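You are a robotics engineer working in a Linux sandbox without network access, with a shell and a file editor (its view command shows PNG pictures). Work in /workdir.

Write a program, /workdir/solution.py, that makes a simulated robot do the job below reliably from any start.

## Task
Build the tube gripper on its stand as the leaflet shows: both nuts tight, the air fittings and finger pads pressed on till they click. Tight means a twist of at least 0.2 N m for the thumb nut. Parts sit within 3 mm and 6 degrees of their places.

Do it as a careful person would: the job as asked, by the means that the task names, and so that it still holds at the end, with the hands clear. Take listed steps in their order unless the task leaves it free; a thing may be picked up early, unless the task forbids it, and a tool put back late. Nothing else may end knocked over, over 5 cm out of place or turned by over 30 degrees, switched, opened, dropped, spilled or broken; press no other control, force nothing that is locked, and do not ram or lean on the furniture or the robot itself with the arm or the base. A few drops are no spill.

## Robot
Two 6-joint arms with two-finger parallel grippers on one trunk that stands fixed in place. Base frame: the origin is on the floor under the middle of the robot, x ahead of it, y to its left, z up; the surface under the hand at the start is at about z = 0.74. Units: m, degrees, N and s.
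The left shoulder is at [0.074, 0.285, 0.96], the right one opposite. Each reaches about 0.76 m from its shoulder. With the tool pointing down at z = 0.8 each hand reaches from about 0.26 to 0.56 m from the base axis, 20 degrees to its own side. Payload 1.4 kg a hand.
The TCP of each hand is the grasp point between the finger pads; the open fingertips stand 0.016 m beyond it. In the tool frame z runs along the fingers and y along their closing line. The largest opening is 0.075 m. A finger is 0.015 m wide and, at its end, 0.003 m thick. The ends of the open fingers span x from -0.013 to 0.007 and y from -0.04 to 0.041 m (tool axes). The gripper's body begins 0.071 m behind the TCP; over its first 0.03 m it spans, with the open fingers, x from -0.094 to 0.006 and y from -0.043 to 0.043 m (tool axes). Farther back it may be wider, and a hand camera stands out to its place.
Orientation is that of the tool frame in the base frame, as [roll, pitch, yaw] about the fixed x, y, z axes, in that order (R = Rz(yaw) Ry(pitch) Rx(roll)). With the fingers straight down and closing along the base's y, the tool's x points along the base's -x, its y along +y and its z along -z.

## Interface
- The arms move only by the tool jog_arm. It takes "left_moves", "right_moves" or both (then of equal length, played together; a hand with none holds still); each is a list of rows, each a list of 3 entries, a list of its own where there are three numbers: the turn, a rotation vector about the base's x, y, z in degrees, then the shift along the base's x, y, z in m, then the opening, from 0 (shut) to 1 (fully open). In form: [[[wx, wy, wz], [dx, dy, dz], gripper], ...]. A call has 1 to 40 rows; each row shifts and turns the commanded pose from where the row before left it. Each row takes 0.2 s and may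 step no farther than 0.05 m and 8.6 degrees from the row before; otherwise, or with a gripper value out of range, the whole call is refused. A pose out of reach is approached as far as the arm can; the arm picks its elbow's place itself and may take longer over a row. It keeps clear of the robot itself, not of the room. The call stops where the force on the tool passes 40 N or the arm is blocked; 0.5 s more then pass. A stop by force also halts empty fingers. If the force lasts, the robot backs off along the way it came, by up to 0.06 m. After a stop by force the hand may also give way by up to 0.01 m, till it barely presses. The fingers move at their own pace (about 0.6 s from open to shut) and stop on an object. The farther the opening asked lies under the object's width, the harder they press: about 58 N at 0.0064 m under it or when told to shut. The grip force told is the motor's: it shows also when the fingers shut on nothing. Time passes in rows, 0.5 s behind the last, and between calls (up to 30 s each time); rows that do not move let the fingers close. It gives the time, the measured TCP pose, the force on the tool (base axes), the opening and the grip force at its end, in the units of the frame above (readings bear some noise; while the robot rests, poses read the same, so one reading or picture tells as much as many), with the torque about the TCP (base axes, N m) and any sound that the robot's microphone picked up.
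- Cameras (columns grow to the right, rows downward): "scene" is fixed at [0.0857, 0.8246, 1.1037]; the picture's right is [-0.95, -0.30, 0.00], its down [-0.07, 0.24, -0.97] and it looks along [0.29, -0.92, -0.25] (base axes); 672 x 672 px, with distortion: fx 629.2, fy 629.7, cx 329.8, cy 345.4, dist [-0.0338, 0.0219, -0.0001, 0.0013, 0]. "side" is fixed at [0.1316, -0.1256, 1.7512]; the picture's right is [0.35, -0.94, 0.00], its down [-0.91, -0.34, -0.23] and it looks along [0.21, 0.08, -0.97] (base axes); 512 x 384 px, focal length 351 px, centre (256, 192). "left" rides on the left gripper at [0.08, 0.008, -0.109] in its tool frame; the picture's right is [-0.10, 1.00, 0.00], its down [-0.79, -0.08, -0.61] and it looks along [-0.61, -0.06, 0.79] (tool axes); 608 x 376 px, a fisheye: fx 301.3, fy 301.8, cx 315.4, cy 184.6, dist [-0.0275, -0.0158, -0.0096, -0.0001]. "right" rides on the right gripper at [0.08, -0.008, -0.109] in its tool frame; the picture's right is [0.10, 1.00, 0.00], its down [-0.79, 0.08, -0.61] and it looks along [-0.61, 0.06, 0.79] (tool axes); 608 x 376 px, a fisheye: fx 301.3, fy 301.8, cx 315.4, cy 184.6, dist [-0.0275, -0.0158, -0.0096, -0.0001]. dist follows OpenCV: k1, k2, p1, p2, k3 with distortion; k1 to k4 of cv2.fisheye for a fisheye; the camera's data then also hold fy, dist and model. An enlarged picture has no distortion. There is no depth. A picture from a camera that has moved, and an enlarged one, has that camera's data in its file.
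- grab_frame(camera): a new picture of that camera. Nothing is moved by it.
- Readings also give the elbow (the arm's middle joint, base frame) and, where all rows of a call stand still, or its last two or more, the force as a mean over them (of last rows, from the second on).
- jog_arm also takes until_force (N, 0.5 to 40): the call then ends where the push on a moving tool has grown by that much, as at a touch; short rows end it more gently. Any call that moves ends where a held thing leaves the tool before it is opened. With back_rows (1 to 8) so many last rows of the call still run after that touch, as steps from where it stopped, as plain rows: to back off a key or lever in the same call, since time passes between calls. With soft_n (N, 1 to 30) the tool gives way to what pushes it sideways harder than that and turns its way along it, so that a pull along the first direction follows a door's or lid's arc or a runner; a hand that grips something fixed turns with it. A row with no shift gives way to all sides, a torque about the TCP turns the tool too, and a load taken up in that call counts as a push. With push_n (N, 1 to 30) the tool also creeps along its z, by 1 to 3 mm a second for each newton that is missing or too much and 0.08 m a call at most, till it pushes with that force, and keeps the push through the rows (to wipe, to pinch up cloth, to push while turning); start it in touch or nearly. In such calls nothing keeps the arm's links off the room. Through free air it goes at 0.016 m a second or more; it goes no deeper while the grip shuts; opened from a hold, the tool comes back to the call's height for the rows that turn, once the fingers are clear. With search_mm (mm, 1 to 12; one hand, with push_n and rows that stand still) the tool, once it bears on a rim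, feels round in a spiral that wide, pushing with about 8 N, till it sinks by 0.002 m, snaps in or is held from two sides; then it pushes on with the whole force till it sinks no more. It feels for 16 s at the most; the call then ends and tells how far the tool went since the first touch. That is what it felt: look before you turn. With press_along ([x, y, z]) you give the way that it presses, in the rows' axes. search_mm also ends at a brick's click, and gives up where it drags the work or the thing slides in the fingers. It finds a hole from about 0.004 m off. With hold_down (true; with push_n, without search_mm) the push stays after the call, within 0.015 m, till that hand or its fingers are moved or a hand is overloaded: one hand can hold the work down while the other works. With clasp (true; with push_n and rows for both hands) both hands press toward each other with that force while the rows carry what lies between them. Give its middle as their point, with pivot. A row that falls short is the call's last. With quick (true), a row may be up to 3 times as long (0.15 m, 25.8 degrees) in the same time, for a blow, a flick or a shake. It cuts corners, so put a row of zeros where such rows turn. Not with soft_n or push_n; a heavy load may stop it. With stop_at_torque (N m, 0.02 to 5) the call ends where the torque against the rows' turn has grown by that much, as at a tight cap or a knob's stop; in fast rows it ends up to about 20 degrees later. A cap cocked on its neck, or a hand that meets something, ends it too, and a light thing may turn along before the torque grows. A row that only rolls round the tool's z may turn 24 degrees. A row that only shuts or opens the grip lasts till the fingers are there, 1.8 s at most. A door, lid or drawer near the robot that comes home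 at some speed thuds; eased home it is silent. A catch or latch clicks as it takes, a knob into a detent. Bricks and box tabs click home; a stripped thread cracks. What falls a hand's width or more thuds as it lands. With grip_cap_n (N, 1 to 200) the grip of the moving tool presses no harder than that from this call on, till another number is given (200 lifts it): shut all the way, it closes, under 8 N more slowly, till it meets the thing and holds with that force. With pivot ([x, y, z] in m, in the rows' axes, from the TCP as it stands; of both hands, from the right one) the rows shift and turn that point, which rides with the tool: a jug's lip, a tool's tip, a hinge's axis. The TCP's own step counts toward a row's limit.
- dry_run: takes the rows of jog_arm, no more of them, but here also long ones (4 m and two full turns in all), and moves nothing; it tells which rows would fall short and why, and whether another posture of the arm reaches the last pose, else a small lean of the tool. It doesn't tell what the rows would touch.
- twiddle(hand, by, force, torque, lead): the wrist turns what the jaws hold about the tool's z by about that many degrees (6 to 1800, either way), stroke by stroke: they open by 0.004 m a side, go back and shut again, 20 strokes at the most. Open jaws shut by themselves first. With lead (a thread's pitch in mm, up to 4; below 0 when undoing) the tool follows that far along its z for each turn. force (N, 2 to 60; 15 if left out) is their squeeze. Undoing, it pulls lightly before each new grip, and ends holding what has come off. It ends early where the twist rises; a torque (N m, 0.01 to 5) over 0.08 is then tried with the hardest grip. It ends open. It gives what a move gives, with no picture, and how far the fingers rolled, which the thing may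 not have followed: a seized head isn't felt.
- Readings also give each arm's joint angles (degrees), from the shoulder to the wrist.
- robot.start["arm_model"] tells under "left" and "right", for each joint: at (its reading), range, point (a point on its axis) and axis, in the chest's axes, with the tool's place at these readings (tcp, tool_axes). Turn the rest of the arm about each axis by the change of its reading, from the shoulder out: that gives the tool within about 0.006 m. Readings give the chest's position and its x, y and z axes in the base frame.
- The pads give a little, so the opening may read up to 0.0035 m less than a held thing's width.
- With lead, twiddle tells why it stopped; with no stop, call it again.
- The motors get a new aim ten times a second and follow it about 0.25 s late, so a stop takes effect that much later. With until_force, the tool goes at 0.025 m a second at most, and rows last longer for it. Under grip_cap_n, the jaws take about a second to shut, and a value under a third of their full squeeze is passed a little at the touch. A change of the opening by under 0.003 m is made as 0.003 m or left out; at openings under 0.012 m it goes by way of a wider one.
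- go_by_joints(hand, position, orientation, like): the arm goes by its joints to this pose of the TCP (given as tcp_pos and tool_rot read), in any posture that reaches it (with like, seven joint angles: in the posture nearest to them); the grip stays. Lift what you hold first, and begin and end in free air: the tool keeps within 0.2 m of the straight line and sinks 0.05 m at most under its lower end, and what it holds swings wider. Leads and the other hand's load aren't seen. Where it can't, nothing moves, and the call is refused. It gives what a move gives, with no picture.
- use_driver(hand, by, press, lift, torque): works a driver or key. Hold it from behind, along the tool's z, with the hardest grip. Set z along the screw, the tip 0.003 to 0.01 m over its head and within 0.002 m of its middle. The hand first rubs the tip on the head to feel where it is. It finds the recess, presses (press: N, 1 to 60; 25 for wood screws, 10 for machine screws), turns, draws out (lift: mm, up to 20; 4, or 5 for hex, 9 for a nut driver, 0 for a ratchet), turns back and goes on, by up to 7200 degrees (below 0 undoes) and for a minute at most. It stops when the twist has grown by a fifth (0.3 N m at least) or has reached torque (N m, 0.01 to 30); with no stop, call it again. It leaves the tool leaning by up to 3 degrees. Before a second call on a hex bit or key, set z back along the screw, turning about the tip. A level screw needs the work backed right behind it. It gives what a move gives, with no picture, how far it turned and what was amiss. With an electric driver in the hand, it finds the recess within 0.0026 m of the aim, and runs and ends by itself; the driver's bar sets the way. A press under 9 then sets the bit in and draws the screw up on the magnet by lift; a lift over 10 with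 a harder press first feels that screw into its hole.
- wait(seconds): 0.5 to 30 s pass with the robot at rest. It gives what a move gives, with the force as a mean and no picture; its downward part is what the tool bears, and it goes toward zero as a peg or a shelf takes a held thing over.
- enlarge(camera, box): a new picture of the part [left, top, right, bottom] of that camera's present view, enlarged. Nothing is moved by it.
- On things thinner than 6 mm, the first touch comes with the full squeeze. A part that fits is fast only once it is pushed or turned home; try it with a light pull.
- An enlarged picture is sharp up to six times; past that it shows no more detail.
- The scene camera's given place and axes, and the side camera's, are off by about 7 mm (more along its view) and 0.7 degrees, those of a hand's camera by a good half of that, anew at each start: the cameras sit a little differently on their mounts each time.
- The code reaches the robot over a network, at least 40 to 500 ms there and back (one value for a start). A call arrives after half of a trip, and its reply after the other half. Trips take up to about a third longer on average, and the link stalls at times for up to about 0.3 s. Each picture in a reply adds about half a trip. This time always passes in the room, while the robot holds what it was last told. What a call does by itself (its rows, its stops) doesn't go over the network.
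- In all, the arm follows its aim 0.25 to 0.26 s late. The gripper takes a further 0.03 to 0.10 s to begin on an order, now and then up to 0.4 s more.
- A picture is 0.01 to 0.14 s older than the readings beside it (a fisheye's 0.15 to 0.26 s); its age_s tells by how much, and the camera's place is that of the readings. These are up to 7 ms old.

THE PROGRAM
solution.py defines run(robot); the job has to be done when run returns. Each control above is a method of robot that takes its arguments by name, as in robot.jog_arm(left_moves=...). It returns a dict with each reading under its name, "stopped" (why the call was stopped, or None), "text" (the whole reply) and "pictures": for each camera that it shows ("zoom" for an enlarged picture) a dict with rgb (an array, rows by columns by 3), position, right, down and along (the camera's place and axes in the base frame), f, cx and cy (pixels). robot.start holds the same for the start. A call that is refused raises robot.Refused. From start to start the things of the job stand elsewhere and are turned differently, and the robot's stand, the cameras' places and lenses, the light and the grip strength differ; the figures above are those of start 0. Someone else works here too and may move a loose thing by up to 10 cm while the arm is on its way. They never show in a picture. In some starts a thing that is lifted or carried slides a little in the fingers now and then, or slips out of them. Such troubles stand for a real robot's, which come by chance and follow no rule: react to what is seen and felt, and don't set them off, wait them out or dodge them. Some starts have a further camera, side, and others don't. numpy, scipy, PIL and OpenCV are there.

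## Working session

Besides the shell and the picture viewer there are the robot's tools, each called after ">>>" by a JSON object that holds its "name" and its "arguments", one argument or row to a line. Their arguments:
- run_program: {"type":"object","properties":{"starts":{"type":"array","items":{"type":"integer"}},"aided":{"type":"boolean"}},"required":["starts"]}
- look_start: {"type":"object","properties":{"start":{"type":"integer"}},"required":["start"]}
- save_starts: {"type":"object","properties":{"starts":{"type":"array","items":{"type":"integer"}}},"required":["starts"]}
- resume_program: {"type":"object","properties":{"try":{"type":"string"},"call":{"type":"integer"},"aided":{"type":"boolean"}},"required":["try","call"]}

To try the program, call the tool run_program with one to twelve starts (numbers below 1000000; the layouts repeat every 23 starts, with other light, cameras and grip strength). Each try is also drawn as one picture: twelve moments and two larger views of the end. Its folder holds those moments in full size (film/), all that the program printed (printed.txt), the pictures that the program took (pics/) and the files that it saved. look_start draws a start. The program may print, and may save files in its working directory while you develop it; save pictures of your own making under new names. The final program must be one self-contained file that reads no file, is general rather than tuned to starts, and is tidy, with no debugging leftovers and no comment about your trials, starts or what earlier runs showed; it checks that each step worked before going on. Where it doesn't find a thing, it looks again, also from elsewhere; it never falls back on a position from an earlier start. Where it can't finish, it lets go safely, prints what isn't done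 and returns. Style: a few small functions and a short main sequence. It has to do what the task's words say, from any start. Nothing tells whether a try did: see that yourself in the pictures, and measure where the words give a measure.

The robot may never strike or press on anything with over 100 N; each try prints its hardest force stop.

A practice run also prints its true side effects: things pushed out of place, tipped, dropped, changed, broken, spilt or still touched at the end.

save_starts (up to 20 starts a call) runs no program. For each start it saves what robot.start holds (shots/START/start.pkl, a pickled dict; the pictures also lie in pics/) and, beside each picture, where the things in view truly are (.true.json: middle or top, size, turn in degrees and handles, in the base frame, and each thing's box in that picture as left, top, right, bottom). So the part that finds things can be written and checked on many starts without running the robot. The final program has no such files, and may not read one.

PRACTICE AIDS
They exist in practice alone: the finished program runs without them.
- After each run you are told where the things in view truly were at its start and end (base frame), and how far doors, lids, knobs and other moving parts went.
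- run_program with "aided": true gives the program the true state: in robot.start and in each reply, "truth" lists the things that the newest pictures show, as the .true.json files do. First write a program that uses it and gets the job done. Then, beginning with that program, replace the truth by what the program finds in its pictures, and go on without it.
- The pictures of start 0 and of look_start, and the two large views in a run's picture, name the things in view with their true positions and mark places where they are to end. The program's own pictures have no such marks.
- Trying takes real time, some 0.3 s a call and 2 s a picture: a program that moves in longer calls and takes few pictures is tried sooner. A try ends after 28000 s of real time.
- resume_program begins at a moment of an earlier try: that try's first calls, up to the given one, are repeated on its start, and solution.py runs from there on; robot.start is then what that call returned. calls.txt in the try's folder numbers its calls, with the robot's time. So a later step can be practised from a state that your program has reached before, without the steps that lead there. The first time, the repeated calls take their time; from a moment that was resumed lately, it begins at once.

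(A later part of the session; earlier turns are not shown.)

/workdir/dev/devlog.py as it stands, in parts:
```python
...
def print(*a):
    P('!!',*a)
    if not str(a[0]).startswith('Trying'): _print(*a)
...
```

```bash
cd /workdir && awk -F'[][ ]' '$2>=340 && $2<=1160' runs/035_start0/log.txt | cut -c1-190 | head -230
```

```text
[342 530s c96]    fit stand v 86 sup 0.74 col 0.77 turn [ 0.6  0.  -0.3] shift [-1.  -2.4 -1.5]
[342 530s c96] sighted body [ 0.3 -0.3  0.1 -0.5 -0.3  0.3]
[342 530s c96] DONE body failures 0 45s
[342 530s c96] CHECK step 4 nut 342
[342 530s c96] - insert
[342 530s c96] plan nut [ 545. -263.  758.] right w 25.5 open 41.5 41.5 tilt 15.0 15.0 q [ 15.  60.  66.  52.  14. -89.] [ 55.  58.  58.  60.  13. -94.] final
[342 530s c96] - pick
[346 541s c96]    obs nut v 87 sup 0.69 col 0.91 turn [-0.8 -0.9 -0.9] shift [-2.5 -1.2  0.1]
[354 549s c97]    hold nut v 88 sup 0.65 col 0.96 turn [ 0.6 -1.   0.5] shift [-0.5  0.1  0.4]
[357 555s c97]    fit stand v 89 sup 0.73 col 0.94 turn [0.4 0.1 0.2] shift [-1.5  2.8  0.5]
[359 557s c97]    hold nut v 90 sup 0.66 col 0.87 turn [-0.5 -0.6  0.3] shift [ 0.4 -0.  -0.5]
[363 560s c97]    fit stand v 91 sup 0.70 col 0.99 turn [ 0.2 -0.2  0.2] shift [-0.8  1.   1.4]
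[370 568s c97]     push [-0. -0. -2.] left [-0.2  0.4 -0.9] F [0.4, 0.5, 0.2] w 24.4
[371 569s c97]     push [-0. -0. -4.] left [ 0.2  0.5 -0.2] F [3.9, 7.6, 3.3] w 24.4
[378 584s c99]    fit stand v 92 sup 0.60 col 0.88 turn [-0.4 -0.3 -0.3] shift [ 0.4 -0.3 -0.2]
[378 584s c99] sighted nut [-0.8  1.1  0.1  0.3  0.7  5.8]
[378 584s c99] - screw
[381 592s c99]    fit stand v 93 sup 0.72 col 0.78 turn [ 0.3 -0.   0.3] shift [ 0.6  0.9 -0.7]
[471 895s c103]    fit stand v 94 sup 0.74 col 0.75 turn [-0.3  0.6 -0.1] shift [ 0.2 -1.4 -0.5]
[471 895s c103] sighted nut [-0.5 -0.8 -0.2 -0.3  0.5 -0.2]
[471 895s c103] DONE nut failures 0 364s
[471 895s c103] CHECK step 5 nut 471
[471 895s c103] - insert
[471 895s c103] plan nut [ 555. -203.  752.] right w 25.5 open 41.5 41.5 tilt 12.0 60.0 q [12. 66. 52. 49.  4. 15.] [ 28.  26. 142. -49. -17.  -7.] final
[471 895s c103] - pick
[474 900s c103]    obs nut v 95 sup 0.51 col 0.89 turn [ 0.   0.1 -1.6] shift [-0.9 -1.4 -0. ]
[484 910s c103]    hold nut v 96 sup 0.79 col 1.00 turn [ 0.  -3.  -0.1] shift [-1.7  0.6  1.1]
[487 915s c104]    fit stand v 97 sup 0.52 col 0.89 turn [-0.1 -0.  -0.1] shift [-1.9  0.1  2.2]
[489 917s c104]    hold nut v 98 sup 0.79 col 0.99 turn [ 0.5  0.  -0.2] shift [-0.1  0.   0.3]
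[495 922s c106]    fit stand v 99 sup 0.53 col 0.90 turn [-0.2 -0.1 -0.1] shift [-0.  -0.2  0.2]
[502 930s c106]     push [-0. -0. -2.] left [1.4 0.4 1.1] F [0.5, 0.2, 1.8] w 24.4
[503 932s c106]     push [-0. -0. -4.] left [2.1 1.3 0.9] F [0.6, 0.4, 1.3] w 24.4
[509 939s c107]    fit stand v 100 sup 0.58 col 0.90 turn [ 0.   0.4 -0. ] shift [ 0.  -0.4 -1. ]
[509 939s c107] sighted nut [-0.5 -0.5  0.3 -0.2  0.   6.1]
[509 939s c107] - screw
[512 946s c107]    fit stand v 101 sup 0.75 col 0.79 turn [-0.3 -0.5 -0.3] shift [ 0.  -1.1  0.3]
[608 1260s c111]    fit stand v 102 sup 0.61 col 0.83 turn [0.1 0.3 0.6] shift [ 0.2  1.4 -1. ]
[608 1260s c111] sighted nut [ 0.  -0.7  0.2 -0.4  0.3 -0.3]
[608 1260s c112] DONE nut failures 0 366s
[608 1260s c112] CHECK step 6 sensor 608
[608 1260s c112] - insert
[608 1260s c112] plan sensor [ 418. -186.  775.] right w 10 open 26.0 21.0 tilt 15.0 15.0 q [ 18.  31. 109.  25.   4.  19.] [39. 53. 53. 61.  7. 39.] final
[608 1260s c112] - pick
[611 1266s c112]    obs sensor v 103 sup 0.89 col 0.84 turn [-1.8  0.5  1.7] shift [-1.7  0.9 -0.6]
[621 1275s c112]    hold sensor v 104 sup 0.88 col 0.93 turn [2.7 1.5 1.2] shift [ 1.1 -0.8 -1.7]
[624 1280s c113]    fit stand v 105 sup 0.69 col 0.89 turn [ 0.5 -0.3 -0.2] shift [4.1 2.3 1. ]
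[626 1282s c113]    hold sensor v 106 sup 0.76 col 0.85 turn [-0.7  0.4  0.3] shift [ 0.5  0.2 -0.4]
[634 1289s c114]    fit stand v 107 sup 0.72 col 0.90 turn [ 0.   0.1 -0. ] shift [-0.6 -0.5  0. ]
[637 1293s c114]     push [-0. -0. -2.] left [-0.7  1.   9.3] F [5.0, 3.9, 6.2] w 9.2
[639 1294s c114]    hold sensor v 108 sup 0.53 col 0.10 turn [ 0.6 -0.2  2.7] shift [-1.4  4.1  1.7]
[644 1299s c114]    fit stand v 109 sup 0.71 col 1.00 turn [-0.  -0.  -0.1] shift [ 0.  -1.1 -0.1]
[651 1306s c114]     push [-0. -0. -2.] left [-0.4 -1.5  7.4] F [-5.4, -4.2, 3.0] w 9.2
[658 1314s c114]     push [-0. -0. -2.] left [-1.4 -1.4  7.9] F [7.1, 5.4, 7.1] w 9.2
[665 1321s c114]     push [-0. -0. -2.] left [-1.  -0.7  7.9] F [4.1, 2.8, 4.4] w 9.2
[672 1328s c115]     push [-0. -0. -2.] left [-1.7 -0.5  7.1] F [-9.3, -8.3, 0.2] w 9.2
[676 1332s c115]     push [-0. -0. -2.] left [0.2 0.4 7.2] F [-5.8, -4.4, 2.8] w 9.2
[678 1333s c115]    hold sensor v 110 sup 0.79 col 0.91 turn [ 0.4 -0.2 -0.2] shift [ 0.6 -3.7 -1. ]
[681 1336s c115]    fit stand v 111 sup 0.71 col 0.91 turn [-0.1 -0.1  0.2] shift [-0.9  1.7  0.1]
[688 1343s c115]     push [-0. -0. -2.] left [-2.2 -0.   0.7] F [4.5, 3.8, 2.1] w 9.2
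[689 1345s c115]     push [-0. -0. -4.] left [-2.6 -0.6  7.1] F [-5.3, -2.6, 4.5] w 9.2
[690 1346s c115]     push [-0. -0. -6.] left [-2.6  2.5  3.4] F [5.0, 5.3, 5.6] w 9.2
[691 1347s c115]     push [-0. -0. -7.] left [-5.7 -0.5  2.5] F [-2.4, -1.6, 6.1] w 9.2
[692 1349s c115]     push [-0. -0. -7.] left [-3.1 -2.8  2.6] F [-6.0, -5.8, 4.6] w 9.2
[693 1350s c115]     push [-0. -0. -8.] left [0.2 0.3 2.6] F [4.0, 2.8, 9.8] w 9.2
[694 1352s c115]     push [-0. -0. -8.] left [-5.3  4.9  2.5] F [-10.0, -5.0, 5.6] w 9.2
[700 1359s c116]    fit stand v 112 sup 0.75 col 0.85 turn [0.2 0.1 0. ] shift [0.2 0.4 0.1]
[700 1359s c116] sighted sensor [-0.3 -0.4 -0.8 -0.1 -0.1 -1.1]
[700 1359s c116] DONE sensor failures 0 99s
[700 1359s c116] CHECK step 7 sensor 700
[700 1359s c116] - insert
[700 1359s c116] plan sensor [ 417. -137.  773.] right w 10 open 26.0 21.0 tilt 13.0 15.0 q [ 24.  35. 102.  29.   4.  25.] [36. 47. 62. 56.  7. 36.] final
[700 1359s c116] - pick
[703 1364s c117]    obs sensor v 113 sup 0.89 col 0.93 turn [-0.6  0.7  0.6] shift [-0.4 -1.8  0.4]
[713 1373s c117]    hold sensor v 114 sup 0.86 col 0.90 turn [2.1 1.6 0.9] shift [ 1.6 -0.4 -2.7]
[716 1377s c117]    fit stand v 115 sup 0.72 col 0.95 turn [-0.1 -0.1 -0.1] shift [-1.3 -1.7 -1.5]
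[718 1379s c117]    hold sensor v 116 sup 0.78 col 0.76 turn [ 0.3 -0.4 -1. ] shift [-1.2  0.2  1.5]
[723 1383s c118]    fit stand v 117 sup 0.70 col 0.90 turn [ 0.1 -0.   0.1] shift [-0.2  0.2  0.2]
[730 1391s c118]     push [-0. -0. -2.] left [-0.7 -2.4 -6.4] F [-10.3, -7.8, -2.0] w 9.2
[731 1393s c118]     push [-0. -0. -4.] left [-1.4 -1.   2.5] F [3.5, 2.8, 5.6] w 9.2
[737 1399s c119]    fit stand v 118 sup 0.73 col 0.87 turn [-0.  0. -0.] shift [ 0.1 -0.1  0.3]
[737 1399s c119] sighted sensor [-0.  -0.5 -0.   0.3 -0.  -0.4]
[737 1399s c119] DONE sensor failures 0 40s
[737 1399s c119] CHECK step 8 red fitting 737
[737 1399s c119] - insert
[737 1399s c122] plan red fitting [513.  11. 757.] left w 15.0 open 21.0 31.0 tilt 20.0 15.0 q [-23.  64.  61.  42.  15. -76.] [-22.  43. 101.  41. -14.  66.] ('stage', array([412., 228., 75
[737 1399s c122] - pick
[741 1414s c123]    obs red fitting v 119 sup 0.77 col 0.80 turn [ 1.  -0.9 -2.2] shift [-2.2 -0.   7.3]
[745 1418s c123]    > stopped in row 1 (left hand): the held thing left the tool; the commanded pose is now the measured one
[745 1418s c123] !! Trying again: the left arm stopped: stopped in row 1 (left hand): the held thing left the tool; the commanded pose is now the measured one
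[745 1418s c123] - recover
[749 1423s c123]    anchor before [-0.  -0.3 -0.5  0.3 -0.  -0. ] after [-0.1 -0.1  0.   0.1 -0.  -0.1]
[753 1433s c123]    fit stand v 120 sup 0.72 col 0.75 turn [-0.1  0.  -0.3] shift [-0.2 -1.2 -0.6]
[756 1438s c124]    fit stand v 121 sup 0.70 col 0.82 turn [-0.1  0.  -0. ] shift [ 0.4 -0.7  0.1]
[759 1444s c125]    fit stand v 122 sup 0.64 col 0.80 turn [0.2 0.1 0.2] shift [-0.1  0.7  0.2]
[759 1444s c125] sighted red fitting None
[759 1444s c125] - survey ['red fitting']
[766 1458s c127] inspect red fitting True v 124 [536.1 -13.5 763.3] moved 1.2 tilt 95.0 sup 0.82 col 0.83 credit 0.42
[766 1458s c127] - insert
[766 1458s c127] plan red fitting [536. -13. 763.] right w 13.3 open 29.3 29.3 tilt 38.0 60.0 q [ 23.  56.  75.  17. -27.  -7.] [ 67.  55.  80.  55.  58. -74.] final
[766 1458s c127] - pick
[770 1470s c127]    obs red fitting v 125 sup 0.55 col 0.76 turn [ 1.  -2.4  0. ] shift [ 0.9  1.5 -5.7]
[776 1476s c127] !! Trying again: the fingers do not get down beside the red fitting
[776 1476s c127] - recover
[781 1483s c128]    fit stand v 126 sup 0.71 col 0.82 turn [-0.  -0.  -0.1] shift [-0.5  0.5 -0.7]
[784 1488s c129]    fit stand v 127 sup 0.71 col 0.82 turn [-0.2 -0.1 -0.1] shift [ 0.4 -1.6  0.4]
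[787 1494s c130]    fit stand v 128 sup 0.68 col 0.80 turn [0.3 0.2 0.4] shift [0.1 1.4 0.2]
[787 1494s c130] sighted red fitting None
[787 1494s c130] - survey ['red fitting']
[793 1502s c132] inspect red fitting True v 130 [539.1 -14.8 757.1] moved 2.4 tilt 92.0 sup 0.61 col 0.83 credit 0.21
[793 1502s c132] - insert
[793 1502s c134] plan red fitting [539. -15. 757.] right w 13.3 open 24.3 29.3 tilt 33.0 60.0 q [ 27.  56.  75.  17. -14.  -6.] [ 68.  55.  80.  55.  58. -74.] final
[793 1502s c134] - pick
[796 1508s c134]    obs red fitting v 131 sup 0.58 col 0.78 turn [ 0.1  0.1 -1.5] shift [-0.7  1.6  0. ]
[806 1518s c134]    hold red fitting v 132 sup 0.63 col 0.68 turn [ 1.3 -0.3 -0.3] shift [ 1.8 -0.5 -3.3]
[809 1526s c135]    fit stand v 133 sup 0.68 col 0.87 turn [ 0.2 -0.3  0.2] shift [-1.3 -1.9  2.4]
[811 1528s c135]    hold red fitting v 134 sup 0.61 col 0.74 turn [-0.9  0.9 -0.5] shift [ 0.   0.3 -0.3]
[815 1532s c135]    fit stand v 135 sup 0.66 col 0.79 turn [0.  0.1 0. ] shift [-0.3  0.1  0.3]
[819 1536s c135]     push [-0. -0. -7.] left [-0.8  1.2  0.2] F [-0.9, -8.5, 8.6] w 13.6
[820 1538s c135]     push [-0. -0. -9.] left [-0.1  1.3  1.6] F [-0.8, -1.0, 8.9] w 13.6
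[827 1553s c136]    fit stand v 136 sup 0.64 col 0.84 turn [-0.3  0.  -0.5] shift [ 1.3 -0.1 -3.5]
[827 1553s c136] sighted red fitting [ 1.4 -0.8 -0.2 -0.2 -0.8  6.5]
[827 1553s c136] - press
[830 1558s c136]    fit stand v 137 sup 0.63 col 0.74 turn [ 0.1  0.  -0. ] shift [-0.8  1.5  0.3]
[833 1562s c136]     push [-0. -0. -3.] left [ 2.2 -1.7  7.1] F [-6.1, 7.1, 3.8] w 0.0
[847 1580s c137]    fit stand v 138 sup 0.65 col 0.82 turn [-0.2 -0.1  0.3] shift [ 2.2 -0.1 -0.3]
[847 1580s c137] sighted red fitting [-0.2 -1.  -0.3 -0.7 -0.9  7.5]
[847 1580s c137] - press
[850 1585s c138]    fit stand v 139 sup 0.65 col 0.82 turn [ 0.3  0.1 -0.3] shift [-1.9  0.3  0. ]
[855 1591s c138]     push [-0. -0. -3.] left [ 0.8 -2.7  8. ] F [2.3, -2.3, 6.9] w 0.0
[869 1609s c139]    fit stand v 140 sup 0.66 col 0.85 turn [-0.2 -0.1  0.3] shift [ 1.8 -0.3  0.1]
[869 1609s c139] sighted red fitting [ 0.6 -0.2 -0.3 -0.6 -0.8  7.2]
[869 1609s c139] - press
[872 1613s c139]    fit stand v 141 sup 0.62 col 0.82 turn [-0.1 -0.2 -0.2] shift [-1.6 -0.4 -0.1]
[879 1621s c139]     push [-0. -0. -3.] left [0.1 1.7 8.2] F [0.7, 0.7, 6.6] w 0.0
[893 1638s c140]    fit stand v 142 sup 0.64 col 0.80 turn [0.1 0.2 0.1] shift [1.3 0.1 0.2]
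[893 1638s c140] sighted red fitting [ 0.8 -2.8 -0.2 -0.7 -0.7  7. ]
[893 1638s c140] - press
[896 1643s c141]    fit stand v 143 sup 0.63 col 0.79 turn [ 0.1 -0.1 -0.3] shift [-1.6  0.5 -0.3]
[899 1648s c141]     push [-0. -0. -3.] left [ 1.2 -3.6  7.3] F [0.0, -0.3, 6.9] w 0.0
[913 1666s c141]    fit stand v 144 sup 0.65 col 0.77 turn [-0.1  0.   0.3] shift [2.1 0.1 0.2]
[913 1666s c141] sighted red fitting [-0.1 -0.  -0.3 -0.5 -0.7  7.5]
[913 1666s c141] - press
[916 1671s c142]    fit stand v 145 sup 0.72 col 0.83 turn [ 0.  -0.1  0. ] shift [-0.7 -0.1  0.2]
[919 1675s c142]     push [-0. -0. -3.] left [-0.   0.3  7.5] F [2.6, -0.7, 6.7] w 0.0
[922 1679s c142]    > heard: snap
[927 1687s c143]    fit stand v 146 sup 0.64 col 0.73 turn [ 0.1  0.1 -0.2] shift [-0.7 -1.6 -0.2]
[927 1687s c143] sighted red fitting [ 0.8 -0.1  0.  -0.8 -0.6  1.6]
[927 1687s c143] DONE red fitting failures 2 288s
[927 1687s c143] CHECK step 9 blue fitting 927
[927 1687s c143] - insert
[927 1687s c146] plan blue fitting [ 501. -109.  757.] right w 15.0 open 26.0 31.0 tilt 15.0 15.0 q [ 24.  63.  56.  63. -16. -91.] [ 26.  29. 121.  20.  11.  56.] ('stage', array([ 371., -1
[927 1687s c146] - pick
[931 1701s c147]    obs blue fitting v 147 sup 0.59 col 0.89 turn [-0.2  1.1 -1.3] shift [-3.2  1.7 -0. ]
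[941 1711s c147]    hold blue fitting v 148 sup 0.64 col 0.82 turn [-1.   0.7  0.2] shift [ 1.2 -0.7 -3.5]
[941 1711s c147] - put_down
[944 1718s c147]    hold blue fitting v 149 sup 0.63 col 0.79 turn [-0.3 -0.2 -0.1] shift [ 0.2  0.1 -0.4]
[947 1721s c147]     push [-0.  -0.  -1.5] left [-0.7 -0.9  5.3] F [-1.6, -2.4, 7.6] w 13.3
[949 1724s c147] plan blue fitting [ 354. -154.  760.] left w 13.3 open 29.3 29.3 tilt 45.0 45.0 q [-63.  47.  97.  -6. -23. -26.] [-65.  49.  79.  56. -45.  82.] final
[949 1724s c147] - pick
[953 1735s c148]    obs blue fitting v 150 sup 0.70 col 0.78 turn [ 0.4 -1.2 -0.2] shift [-0.5  3.2  3. ]
[963 1744s c148]    hold blue fitting v 151 sup 0.67 col 0.69 turn [-0.3  0.7  0.1] shift [ 1.4 -0.1  0.3]
[966 1751s c148]    fit stand v 152 sup 0.70 col 0.74 turn [ 0.2  0.3 -0.1] shift [-0.1  4.   1.6]
[968 1753s c148]    hold blue fitting v 153 sup 0.68 col 0.70 turn [ 1.  -0.5 -0.1] shift [-2.3 -0.3  4.4]
[973 1757s c149]    fit stand v 154 sup 0.70 col 0.88 turn [ 0. -0.  0.] shift [0.1 0.5 0.3]
[980 1765s c149]     push [-0. -0. -7.] left [-0.5 -0.6  8.1] F [-0.2, -0.5, 9.2] w 12.4
[982 1766s c149]    hold blue fitting v 155 sup 0.63 col 0.64 turn [-0.5  0.1  0.3] shift [-0.2 -0.1  0.3]
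[986 1770s c150]    fit stand v 156 sup 0.69 col 0.84 turn [0. 0. 0.] shift [ 0.5 -0.  -0. ]
[993 1778s c150]     push [-0. -0. -7.] left [-0.9 -3.1  7.6] F [-1.5, 1.4, 8.6] w 12.4
[996 1781s c150]     push [-0. -0. -7.] left [ 0.2 -0.7  8.1] F [-0.5, -0.2, 7.0] w 12.4
[1002 1788s c150]     push [-0. -0. -7.] left [-1.2 -0.7  7.7] F [-1.7, -0.1, 8.3] w 12.4
[1009 1795s c150]     push [-0. -0. -7.] left [-0.5 -1.8  7.9] F [-1.0, -2.0, 9.0] w 12.4
[1012 1798s c150]     push [-0. -0. -7.] left [-1.4 -1.4  7.8] F [-1.1, -0.7, 7.7] w 12.4
[1014 1800s c150]    hold blue fitting v 157 sup 0.69 col 0.66 turn [-0.3  0.2  0.4] shift [-0.3  0.   0.4]
[1017 1802s c150]    fit stand v 158 sup 0.71 col 0.82 turn [-0.1  0.   0.2] shift [ 0.4  0.7 -0.1]
[1024 1810s c150]     push [-0. -0. -7.] left [-1.2 -0.9  7.2] F [-1.0, 1.3, 8.5] w 12.4
[1031 1817s c150]     push [-0. -0. -7.] left [-1.4 -0.4  3.2] F [-0.8, 1.0, 6.7] w 12.4
[1032 1818s c150]     push [-0. -0. -9.] left [-0.8  0.3  2.1] F [-0.5, -1.1, 10.1] w 12.4
[1039 1834s c151]    fit stand v 159 sup 0.67 col 0.78 turn [-0.4 -0.2 -0.1] shift [-0.7 -3.3 -1.9]
[1039 1834s c151] sighted blue fitting [-0.7  1.   0.2  0.8 -0.9  8.4]
[1039 1834s c151] - insert
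[1039 1834s c152] plan blue fitting [378. -20. 857.] left w 13.3 open 29.3 29.3 tilt 15.0 15.0 q [-56.  42.  75.  62. -15.  93.] [-56.  41.  78.  58. -15.  93.] final
[1039 1834s c152] - pick
[1043 1846s c152]    obs blue fitting v 160 sup 0.68 col 0.76 turn [-0.6 -1.2  0. ] shift [3.5 3.  3.7]
[1051 1854s c152]    hold blue fitting v 161 sup 0.61 col 0.77 turn [0.4 0.9 0.4] shift [-2.5 -0.4  5.6]
[1054 1857s c153]    fit stand v 162 sup 0.69 col 0.82 turn [ 0.2 -0.1 -0.1] shift [-0.   0.8  0.3]
[1056 1859s c153]    hold blue fitting v 163 sup 0.65 col 0.80 turn [ 0.   0.1 -0.2] shift [-0.1  0.   0. ]
[1060 1862s c153]    fit stand v 164 sup 0.67 col 0.83 turn [0. 0. 0.] shift [-0.2 -0.1  0.4]
[1067 1870s c153]     push [-0. -0. -7.] left [-1.2 -1.1  6.7] F [-3.1, 3.5, 7.3] w 12.4
[1069 1871s c153]    hold blue fitting v 165 sup 0.67 col 0.80 turn [-0.1  0.1  0.3] shift [-0.1 -0.   0.2]
[1073 1874s c154]    fit stand v 166 sup 0.67 col 0.83 turn [ 0.1 -0.1  0.3] shift [1.6 1.9 0.3]
[1076 1878s c154]     push [-0. -0. -7.] left [-1.2 -1.   2.4] F [0.4, -0.1, 6.5] w 12.4
[1077 1879s c154]     push [-0. -0. -9.] left [-2.  -2.   0.8] F [0.6, 0.4, 9.7] w 12.4
[1083 1888s c155]    fit stand v 167 sup 0.64 col 0.72 turn [-0.3 -0.1  0.1] shift [-0.4 -3.1 -0.7]
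[1083 1888s c155] sighted blue fitting [-0.2 -1.9  0.1 -0.7 -0.7  7.3]
[1083 1888s c155] - press
[1087 1898s c155]    fit stand v 168 sup 0.69 col 0.77 turn [ 0.1  0.1 -0.1] shift [-1.8 -0.1 -0.5]
[1094 1906s c155]     push [-0. -0. -3.] left [1.2 1.1 7.4] F [4.1, 1.6, 9.3] w 0.0
[1098 1912s c156]    > heard: snap
[1103 1919s c156]    fit stand v 169 sup 0.68 col 0.87 turn [ 0.   0.1 -0. ] shift [0.5 1.3 0.7]
[1103 1919s c156] sighted blue fitting [ 0.9  1.1  0.3  0.7 -0.9  2.2]
[1103 1919s c157] DONE blue fitting failures 0 232s
[1103 1919s c157] CHECK step 10 finger 1103
[1103 1919s c157] - insert
[1103 1919s c157] plan finger [ 447. -223.  767.] right w 16 open 32.0 32.0 tilt 30.0 30.0 q [  9.  28. 123.  -2.  -8. -10.] [45. 33. 80. 42. 19. 43.] final
[1103 1919s c157] - pick
[1106 1924s c157]    obs finger v 170 sup 0.90 col 0.98 turn [-0.2 -0.3  0.2] shift [0.8 1.6 0. ]
[1116 1933s c157]    hold finger v 171 sup 0.91 col 1.00 turn [-0.3 -0.1  0.1] shift [ 0.7 -0.2 -1.9]
[1119 1938s c158]    fit stand v 172 sup 0.62 col 0.92 turn [ 0.   0.  -0.1] shift [ 0.8 -0.2 -0.1]
[1121 1940s c158]    hold finger v 173 sup 0.91 col 0.91 turn [-0.  -0.2 -0.2] shift [ 0.  -0.1  0. ]
[1125 1943s c160]    fit stand v 174 sup 0.61 col 0.91 turn [ 0.  -0.   0.2] shift [-0.6  0.4  0.4]
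[1132 1952s c160]     push [-0. -0. -2.] left [ 1.6 -0.7 -3.5] F [3.5, 1.8, 1.9] w 15.0
[1133 1955s c160]     push [-0. -0. -4.] left [ 0.9 -0.3  1.3] F [3.5, 2.5, 7.9] w 15.0
[1139 1962s c160]    fit stand v 175 sup 0.66 col 0.93 turn [-0.1  0.1 -0.3] shift [ 1.4 -1.2 -0.5]
[1139 1962s c161] sighted finger [ 0.  -0.1  0.6 -0.5  0.6 -0.8]
[1139 1962s c161] DONE finger failures 0 43s
[1139 1962s c161] CHECK step 11 finger 1139
[1139 1962s c161] - insert
[1139 1962s c161] plan finger [ 236. -183.  767.] left w 16 open 32.0 32.0 tilt 30.0 30.0 q [-64.  61.  56.  55.  30.  77.] [-46.  35.  77.  45. -21. -43.] final
[1139 1962s c161] - pick
[1143 1975s c161]    obs finger v 176 sup 0.92 col 0.97 turn [0.2 0.1 0.1] shift [-2.1  0.1  0. ]
[1149 1981s c161] !! Trying again: the fingers do not get down beside the finger
[1149 1981s c161] - recover
[1152 1986s c162]    fit stand v 177 sup 0.64 col 0.85 turn [ 0.  -0.2  0.4] shift [ 0.3 -0.4  0.4]
[1155 1992s c162]    fit stand v 178 sup 0.64 col 0.88 turn [-0.  -0.1 -0.2] shift [-0.4 -1.2 -0.3]
[1158 1997s c164]    fit stand v 179 sup 0.61 col 0.83 turn [0.1 0.  0.4] shift [-0.2  0.7  0.6]
[1158 1997s c164] sighted finger None
[1158 1997s c164] - survey ['finger']
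```

```bash
cd /workdir && cat > /tmp/t.py <<'E'
import glob,os,pickle,time,numpy as np
for run in sorted(glob.glob('/workdir/runs/03[345]_*')):
    fs=sorted(glob.glob(run+'/v/*.png'),key=os.path.getmtime)
    if not fs: continue
    t=np.array([os.path.getmtime(f) for f in fs]); 
    print(run[-11:],time.strftime('%H:%M',time.gmtime(t[0])),time.strftime('%H:%M',time.gmtime(t[-1])),len(t),'s/view by 60:',[round((t[min(i+60,len(t)-1)]-t[i])/max(1,min(60,len(t)-1-i)),1) for i in range(0,len(t)-5,60)], 'first21 %.0f'%(t[min(21,len(t)-1)]-t[0]))
E
python /tmp/t.py
```

```text
/033_start0 16:10 16:13 34 s/view by 60: [np.float64(5.0)] first21 87
033_start10 16:10 16:20 104 s/view by 60: [np.float64(6.1), np.float64(5.0)] first21 91
033_start12 16:10 16:13 41 s/view by 60: [np.float64(5.3)] first21 96
/033_start8 16:10 16:13 34 s/view by 60: [np.float64(5.0)] first21 90
/034_start0 16:27 16:40 108 s/view by 60: [np.float64(7.7), np.float64(7.1)] first21 124
034_start10 16:27 16:40 113 s/view by 60: [np.float64(6.7), np.float64(6.8)] first21 120
034_start12 16:27 16:41 112 s/view by 60: [np.float64(7.4), np.float64(8.3)] first21 127
034_start14 16:27 16:47 162 s/view by 60: [np.float64(7.7), np.float64(8.8), np.float64(6.1)] first21 121
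/034_start8 16:27 16:44 132 s/view by 60: [np.float64(8.5), np.float64(8.2), np.float64(4.3)] first21 122
/035_start0 17:00 19:05 710 s/view by 60: [np.float64(6.5), np.float64(39.7), np.float64(15.9), np.float64(7.6), np.float64(6.6), np.float64(6.8), np.float64(6.8), np.float64(6.9), np.float64(7.0), np.float64(7.0), np.float64(8.3), np.float64(6.8)] first21 143
035_start10 17:00 18:09 695 s/view by 60: [np.float64(6.5), np.float64(6.1), np.float64(8.1), np.float64(6.0), np.float64(5.8), np.float64(5.7), np.float64(6.8), np.float64(5.8), np.float64(4.9), np.float64(5.4), np.float64(5.0), np.float64(5.4)] first21 145
035_start12 17:00 17:50 374 s/view by 60: [np.float64(6.9), np.float64(9.2), np.float64(8.5), np.float64(7.7), np.float64(7.7), np.float64(8.0), np.float64(7.6)] first21 150
```

```bash
cd /workdir && awk -F'[][ ]' '$2>=60 && $2<=1300' runs/035_start10/log.txt | grep -v "fit stand\|push" | cut -c1-170 | head -150
```

```text
[69 103s c34] stand [487.9 188.8 782.2] yaw -93.5 tilt 0.0 awk 0.0 [[-0.5, 0.2, 0.8, -3.7, 1.6, 1.0], [-1.8, 0.1, 0.3, 1.0, -1.5, 0.9]]
[69 103s c34] CHECK calibrated 69
[69 103s c34] - survey
[97 161s c44] inspect body True v 30 [534.  415.3 811.3] moved 0.6 tilt 0.0 sup 0.75 col 0.93 credit 0.30
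[106 180s c52] inspect spacer True v 33 [375.9 366.5 763.2] moved 1.5 tilt 9.0 sup 0.88 col 0.94 credit 0.38
[110 195s c53] inspect red fitting True v 34 [591.1 -63.9 756.9] moved 11.9 tilt 92.0 sup 0.61 col 0.80 credit 0.21
[113 200s c54] inspect blue fitting True v 35 [452.8  -1.6 756.9] moved 24.9 tilt 91.0 sup 0.73 col 0.82 credit 0.31
[117 212s c56] inspect pad False v 36 [637.4 157.8 749.2] moved 0.0 tilt 170.0 sup 0.01 col 0.00 credit -0.39
[126 229s c60] inspect pad True v 39 [354.6 139.  758. ] moved 4.3 tilt 90.0 sup 0.80 col 0.92 credit 0.40
[129 239s c64] inspect nut True v 40 [585.1 129.2 758.1] moved 2.8 tilt 1.0 sup 0.70 col 0.96 credit 0.30
[132 244s c65] inspect nut True v 41 [360.4 -72.7 758.1] moved 2.9 tilt 1.0 sup 0.72 col 0.99 credit 0.32
[138 253s c68] inspect sensor True v 43 [477.6   8.5 774.1] moved 2.1 tilt 2.0 sup 0.73 col 0.93 credit 0.11
[144 263s c70] inspect sensor True v 45 [480.9  53.6 773.2] moved 1.4 tilt 2.0 sup 0.68 col 0.91 credit 0.05
[147 271s c73] inspect finger True v 46 [316.2  25.9 767. ] moved 2.3 tilt 0.0 sup 0.87 col 1.00 credit 0.37
[150 275s c73] inspect finger True v 47 [289.  126.9 767. ] moved 3.9 tilt 0.0 sup 0.83 col 1.00 credit 0.33
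[154 287s c78] inspect dowel True v 48 [ 382.8 -125.   749.4] moved 6.7 tilt 89.0 sup 0.76 col 1.00 credit 0.35
[158 296s c78] inspect dowel True v 49 [319.9 187.1 766. ] moved 1.0 tilt 0.0 sup 0.79 col 1.00 credit 0.34
[183 330s c80] stand [487.9 188.8 782.2] yaw -93.5 tilt 0.0 awk 0.0 [[-0.5, 0.2, 0.8, -3.7, 1.6, 1.0], [-1.8, 0.1, 0.3, 1.0, -1.5, 0.9]]
[183 330s c80] CHECK surveyed 183
[183 330s c80] stand [487.9 188.8 782.2] yaw -93.5 tilt 0.0 awk 0.0 [[-0.5, 0.2, 0.8, -3.7, 1.6, 1.0], [-1.8, 0.1, 0.3, 1.0, -1.5, 0.9]]
[183 330s c80] CHECK step 0 dowel 183
[183 330s c80] - insert
[183 330s c82] plan dowel [ 383. -125.  749.] left w 8 open 24.0 24.0 tilt 44.0 45.0 q [-43.  55.  81.  19.  35.  41.] [-67.  58.  84.  47. -46.  78.] ('stage', array([36
[183 330s c82] - pick
[187 344s c82]    obs dowel v 58 sup 0.25 col 1.00 turn [-0.  0.  0.] shift [0. 0. 0.]
[187 344s c82] !! Trying again: the dowel is not where it was
[187 344s c82] - recover
[196 359s c83] sighted dowel None
[196 359s c83] - survey ['dowel']
[203 374s c86] inspect dowel False v 63 [291.3 -30.2 762.7] moved 0.0 tilt 1.0 sup 0.14 col 1.00 credit -0.31
[206 377s c86] inspect dowel False v 64 [ 360.7 -110.7  746.2] moved 0.0 tilt 92.0 sup 0.18 col 1.00 credit -0.07
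[209 380s c87] inspect dowel True v 65 [ 385.6 -125.   744.3] moved 8.6 tilt 89.0 sup 0.76 col 1.00 credit 0.37
[261 458s c90] - insert
[261 458s c91] plan dowel [ 386. -125.  744.] left w 8 open 14.0 24.0 tilt 44.0 45.0 q [-44.  53.  87.  12.  32.  42.] [-67.  58.  84.  47. -46.  78.] ('stage', array([36
[261 458s c91] - pick
[265 469s c91]    obs dowel v 82 sup 0.28 col 1.00 turn [-0. -0. -0.] shift [0. 0. 0.]
[265 469s c91] !! Trying again: the dowel is not where it was
[265 469s c91] - recover
[274 484s c92] sighted dowel None
[274 484s c92] - survey ['dowel']
[281 499s c95] inspect dowel False v 87 [291.2 -30.7 762.7] moved 0.0 tilt 1.0 sup 0.15 col 1.00 credit -0.30
[284 502s c95] inspect dowel False v 88 [ 360.8 -110.4  747.1] moved 0.0 tilt 90.0 sup 0.18 col 1.00 credit -0.25
[319 559s c101] inspect dowel True v 99 [ 385.9 -123.7  744.1] moved 14.5 tilt 90.0 sup 0.72 col 1.00 credit 0.46
[345 596s c103] - insert
[345 596s c103] plan dowel [320. 187. 766.] left w 8 open 24.0 24.0 tilt 15.0 15.0 q [-23.  18. 134.  16.  -4. -11.] [-9. 48. 77. 60. 14. 98.] final
[345 596s c103] - pick
[349 603s c103]    obs dowel v 108 sup 0.82 col 1.00 turn [ 0.  -0.1 -0.3] shift [ 0.3 -0.3 -0. ]
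[357 612s c103]    hold dowel v 109 sup 0.87 col 1.00 turn [ 0.3 -0.2  0.2] shift [ 1.1 -0.2 -2.6]
[362 619s c104]    hold dowel v 111 sup 0.81 col 1.00 turn [-0.1  0.   0.1] shift [-0.  -0.   0.1]
[380 640s c104] sighted dowel [ 0.2 -0.   0.1  0.3  0.   1.4]
[380 640s c104] DONE dowel failures 2 309s
[380 640s c104] CHECK step 1 dowel 380
[380 640s c104] - insert
[380 640s c106] plan dowel [ 386. -124.  744.] right w 8 open 19.0 24.0 tilt 2.0 0.0 q [ 35.  44.  97.  39.  -1. -48.] [ 47.  53.  77.  49.   1. -16.] ('stage', array([35
[380 640s c106] - pick
[384 650s c106]    obs dowel v 114 sup 0.47 col 1.00 turn [0.5 2.3 0.2] shift [-0.1 -0.5  0.4]
[394 660s c106]    hold dowel v 115 sup 0.80 col 1.00 turn [ 0.  -0.7 -0.2] shift [ 1.5 -0.1 -0.5]
[394 660s c106] - put_down
[397 664s c106]    hold dowel v 116 sup 0.81 col 1.00 turn [0.1 0.4 0.1] shift [ 0.3 -0.  -0.5]
[402 670s c107] plan dowel [361. -16. 755.] left w 8 open 19.0 24.0 tilt 30.0 60.0 q [-28.  53.  91.  41.  29. -89.] [-35.  54.  80.  52. -61. -95.] final
[402 670s c107] - pick
[406 681s c107]    obs dowel v 117 sup 0.66 col 1.00 turn [-0.2 -0.8  1.4] shift [ 0.1  0.2 -0.5]
[411 686s c107] !! Trying again: the fingers do not get down beside the dowel
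[411 686s c107] - recover
[420 702s c108] sighted dowel None
[420 702s c108] - survey ['dowel']
[427 718s c111] inspect dowel False v 122 [235.6 -62.8 739.7] moved 0.0 tilt 89.0 sup 0.23 col 1.00 credit -0.36
[430 721s c112] inspect dowel False v 123 [279.5  88.7 752.2] moved 0.0 tilt 87.0 sup 0.26 col 1.00 credit -0.07
[433 725s c112] inspect dowel False v 124 [ 461.8 -116.8  755.3] moved 0.0 tilt 2.0 sup 0.16 col 1.00 credit -0.29
[463 776s c118] inspect dowel False v 133 [393.8 470.  762.2] moved 0.0 tilt 88.0 sup 0.06 col 1.00 credit -1.30
[467 782s c119] inspect dowel False v 134 [ 240.2 -195.2  755.6] moved 0.0 tilt 91.0 sup 0.32 col 1.00 credit -0.48
[470 787s c119] inspect dowel False v 135 [241.6 -80.  750.1] moved 0.0 tilt 87.0 sup 0.30 col 1.00 credit -0.45
[474 796s c120] inspect dowel False v 136 [614.1 276.1 767.9] moved 0.0 tilt 6.0 sup 0.00 col 1.00 credit -0.45
[477 800s c120] inspect dowel False v 137 [695.2 349.2 748.2] moved 0.0 tilt 2.0 sup 0.02 col 1.00 credit -0.43
[480 804s c120] inspect dowel False v 138 [383.5  87.5 770. ] moved 0.0 tilt 2.0 sup 0.01 col 1.00 credit -1.44
[483 807s c121] inspect dowel False v 139 [406.3  91.7 759. ] moved 0.0 tilt 89.0 sup 0.07 col 1.00 credit -1.43
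[487 817s c122] inspect dowel False v 140 [ 473.9 -117.1  751.1] moved 0.0 tilt 89.0 sup 0.18 col 1.00 credit -0.32
[491 826s c122] inspect dowel False v 141 [390.5 278.9 766.8] moved 0.0 tilt 2.0 sup 0.06 col 1.00 credit -1.39
[494 831s c122] inspect dowel False v 142 [615.1  75.8 771.6] moved 0.0 tilt 5.0 sup 0.00 col 1.00 credit -0.45
[503 845s c125] inspect dowel False v 145 [530.9 599.4 739.1] moved 15.8 tilt 93.0 sup 0.31 col 1.00 credit 0.06
[506 853s c125] inspect dowel False v 146 [294.4 -16.2 749.7] moved 0.0 tilt 93.0 sup 0.66 col 1.00 credit -0.02
[509 857s c126] inspect dowel False v 147 [398.8 285.7 751.7] moved 0.0 tilt 85.0 sup 0.03 col 1.00 credit -1.59
[538 903s c130] inspect dowel False v 156 [632.2 416.7 767. ] moved 0.0 tilt 2.0 sup 0.07 col 1.00 credit -0.38
[542 913s c131] inspect dowel False v 157 [599.1 -94.8 740.5] moved 0.0 tilt 90.0 sup 0.80 col 1.00 credit -0.45
[546 923s c131] inspect dowel False v 158 [627.1 413.7 754. ] moved 0.0 tilt 86.0 sup 0.21 col 1.00 credit -1.29
[550 934s c132] inspect dowel False v 159 [591.9 -91.7 751. ] moved 0.0 tilt 85.0 sup 0.44 col 1.00 credit -0.81
[557 949s c133] inspect dowel False v 161 [610.7 160.3 759.1] moved 43.2 tilt 90.0 sup 0.02 col 1.00 credit -0.77
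[560 954s c133] inspect dowel False v 162 [567.8 -19.8 759.9] moved 0.0 tilt 1.0 sup 0.09 col 1.00 credit -0.25
[563 958s c134] inspect dowel False v 163 [371.9 147.8 760. ] moved 0.0 tilt 90.0 sup 0.20 col 1.00 credit -1.25
[566 962s c134] inspect dowel False v 164 [702.9 453.8 750.3] moved 0.0 tilt 3.0 sup 0.01 col 1.00 credit -0.44
[570 973s c134] inspect dowel False v 165 [ 599.9 -121.4  757.8] moved 0.0 tilt 93.0 sup 0.12 col 1.00 credit -0.13
[577 987s c136] inspect dowel False v 167 [386.7 178.  772.1] moved 36.0 tilt 4.0 sup 0.13 col 1.00 credit -1.32
[580 993s c136] inspect dowel False v 168 [297.7  31.2 766.2] moved 0.0 tilt 3.0 sup 0.20 col 1.00 credit -0.51
[609 1038s c141] inspect dowel False v 177 [445.8 402.6 748.1] moved 0.0 tilt 90.0 sup 0.04 col 1.00 credit -1.44
[618 1052s c143] inspect dowel False v 180 [716.7 379.  757. ] moved 32.8 tilt 85.0 sup 0.31 col 1.00 credit -0.84
[621 1058s c144] inspect dowel False v 181 [569.9   4.3 775.5] moved 0.0 tilt 2.0 sup 0.10 col 1.00 credit -0.15
[625 1069s c144] inspect dowel False v 182 [671.6 -59.6 737.6] moved 0.0 tilt 95.0 sup 0.00 col 1.00 credit -0.71
[629 1080s c145] inspect dowel False v 183 [601.  363.4 760.3] moved 0.0 tilt 93.0 sup 0.09 col 1.00 credit -1.63
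[632 1082s c145] inspect dowel False v 184 [616.3 364.5 761.2] moved 0.0 tilt 1.0 sup 0.00 col 1.00 credit -0.45
[635 1087s c146] inspect dowel False v 185 [365.7 180.2 760.6] moved 0.0 tilt 90.0 sup 0.00 col 1.00 credit -1.70
[638 1091s c146] inspect dowel False v 186 [565.1 164.7 771.1] moved 0.0 tilt 3.0 sup 0.02 col 1.00 credit -1.43
[667 1139s c152] inspect dowel False v 195 [642.7 430.7 742.8] moved 0.0 tilt 95.0 sup 0.09 col 1.00 credit -0.66
[670 1144s c152] inspect dowel False v 196 [567.4  -6.7 775.4] moved 0.0 tilt 4.0 sup 0.11 col 1.00 credit -0.14
[676 1152s c153] inspect dowel False v 198 [346.4  -5.4 781.5] moved 22.2 tilt 3.0 sup 0.02 col 1.00 credit -1.43
[679 1157s c153] inspect dowel False v 199 [ 236.9 -127.2  738.4] moved 0.0 tilt 88.0 sup 0.24 col 1.00 credit -0.40
[682 1162s c154] inspect dowel False v 200 [576.5 -11.2 759.9] moved 0.0 tilt 94.0 sup 0.11 col 1.00 credit -1.14
[685 1166s c154] inspect dowel False v 201 [630.5 229.8 743.2] moved 0.0 tilt 86.0 sup 0.03 col 1.00 credit -0.76
[689 1175s c155] inspect dowel False v 202 [ 231.9 -152.3  737.8] moved 0.0 tilt 90.0 sup 0.12 col 1.00 credit -0.50
[693 1183s c155] inspect dowel False v 203 [355.3 196.6 771.8] moved 0.0 tilt 1.0 sup 0.01 col 1.00 credit -1.44
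[696 1187s c156] inspect dowel False v 204 [573.4 363.2 771.4] moved 0.0 tilt 3.0 sup 0.01 col 1.00 credit -1.44
[699 1192s c156] inspect dowel False v 205 [299.1  23.1 748.2] moved 0.0 tilt 92.0 sup 0.20 col 1.00 credit -0.49
[702 1197s c157] inspect dowel False v 206 [565.2 184.4 771.2] moved 0.0 tilt 3.0 sup 0.04 col 1.00 credit -1.41
[705 1202s c157] inspect dowel False v 207 [294.3 -17.9 751.9] moved 0.0 tilt 89.0 sup 0.65 col 1.00 credit -0.07
[733 1243s c162] inspect dowel False v 216 [303.5  64.9 747. ] moved 0.0 tilt 90.0 sup 0.00 col 1.00 credit -1.73
[737 1252s c162] inspect dowel False v 217 [373.3 262.  759.6] moved 0.0 tilt 1.0 sup 0.05 col 1.00 credit -1.40
[741 1261s c163] inspect dowel False v 218 [496.5 -59.2 774.5] moved 0.0 tilt 4.0 sup 0.12 col 1.00 credit -1.34
[745 1271s c163] inspect dowel True v 219 [614.5 223.  766.1] moved 35.6 tilt 3.0 sup 0.49 col 1.00 credit 0.23
[745 1271s c163] - insert
[745 1271s c163] plan dowel [615. 223. 766.] left w 8 open 24.0 24.0 tilt 29.0 30.0 q [-11.  65.  51.  48. -24. -55.] [-24.  53.  69.  64. -31. -98.] final
[745 1271s c163] - pick
[748 1276s c163]    obs dowel v 220 sup 0.06 col 1.00 turn [ 0. -0. -0.] shift [0. 0. 0.]
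[748 1276s c163] !! Trying again: the dowel is not where it was
[748 1276s c163] - recover
[757 1290s c164] sighted dowel None
[757 1290s c164] - survey ['dowel']
[763 1301s c168] inspect dowel False v 225 [613.   86.2 740.8] moved 0.0 tilt 87.0 sup 0.15 col 1.00 credit -0.23
[798 1361s c175] inspect dowel True v 236 [591.5 231.7 754.4] moved 10.9 tilt 92.0 sup 0.43 col 1.00 credit 0.01
[823 1396s c176] - insert
[823 1396s c178] plan dowel [591. 232. 754.] left w 8 open 24.0 14.0 tilt 43.0 45.0 q [ -9.  47. 101.  -7.  -6.  -3.] [-38.  59.  78.  52. -46.  81.] final
[823 1396s c178] - pick
[827 1407s c178]    obs dowel v 245 sup 0.48 col 1.00 turn [-2.7  0.5  0.6] shift [-0.2  0.1  0.3]
[833 1413s c178] !! Trying again: the fingers do not get down beside the dowel
[833 1413s c178] - recover
[844 1429s c179] sighted dowel None
[844 1429s c179] - survey ['dowel']
[856 1451s c184] inspect dowel False v 252 [592.1 231.4 754.7] moved 16.3 tilt 93.0 sup 0.46 col 1.00 credit 0.11
[885 1496s c189] inspect dowel False v 261 [640.5 557.5 751.3] moved 0.0 tilt 95.0 sup 0.32 col 1.00 credit -0.06
[889 1506s c189] inspect dowel False v 262 [282.1 101.4 753.2] moved 0.0 tilt 91.0 sup 0.36 col 1.00 credit -1.36
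[893 1517s c190] inspect dowel False v 263 [505.3 338.1 761.4] moved 0.0 tilt 91.0 sup 0.34 col 1.00 credit -1.21
[897 1527s c190] inspect dowel False v 264 [ 600.7 -121.2  753.7] moved 0.0 tilt 90.0 sup 0.15 col 1.00 credit -0.48
[926 1572s c195] inspect dowel False v 273 [ 236.8 -127.4  738.1] moved 0.0 tilt 89.0 sup 0.31 col 1.00 credit -0.39
[930 1582s c195] inspect dowel False v 274 [551.1  68.7 746.6] moved 0.0 tilt 89.0 sup 0.20 col 1.00 credit -1.17
[933 1588s c196] inspect dowel False v 275 [303.3 475.2 754.7] moved 0.0 tilt 4.0 sup 0.18 col 1.00 credit -1.27
[937 1595s c196] inspect dowel False v 276 [ 230.2 -146.7  741.3] moved 0.0 tilt 88.0 sup 0.07 col 1.00 credit -0.58
[944 1609s c197] inspect dowel True v 278 [589.2 231.2 759.9] moved 8.5 tilt 92.0 sup 0.74 col 1.00 credit 0.23
[944 1609s c197] - insert
[944 1609s c198] plan dowel [589. 231. 760.] left w 8 open 24.0 14.0 tilt 43.0 45.0 q [ -8.  46. 102.  -8.  -5.  -2.] [-38.  58.  78.  51. -46.  82.] final
[944 1609s c198] - pick
[947 1614s c198]    obs dowel v 279 sup 0.53 col 1.00 turn [ 0.  -0.3  1.6] shift [-0.8  1.2 -6.1]
[953 1621s c198] !! Trying again: the fingers do not get down beside the dowel
```

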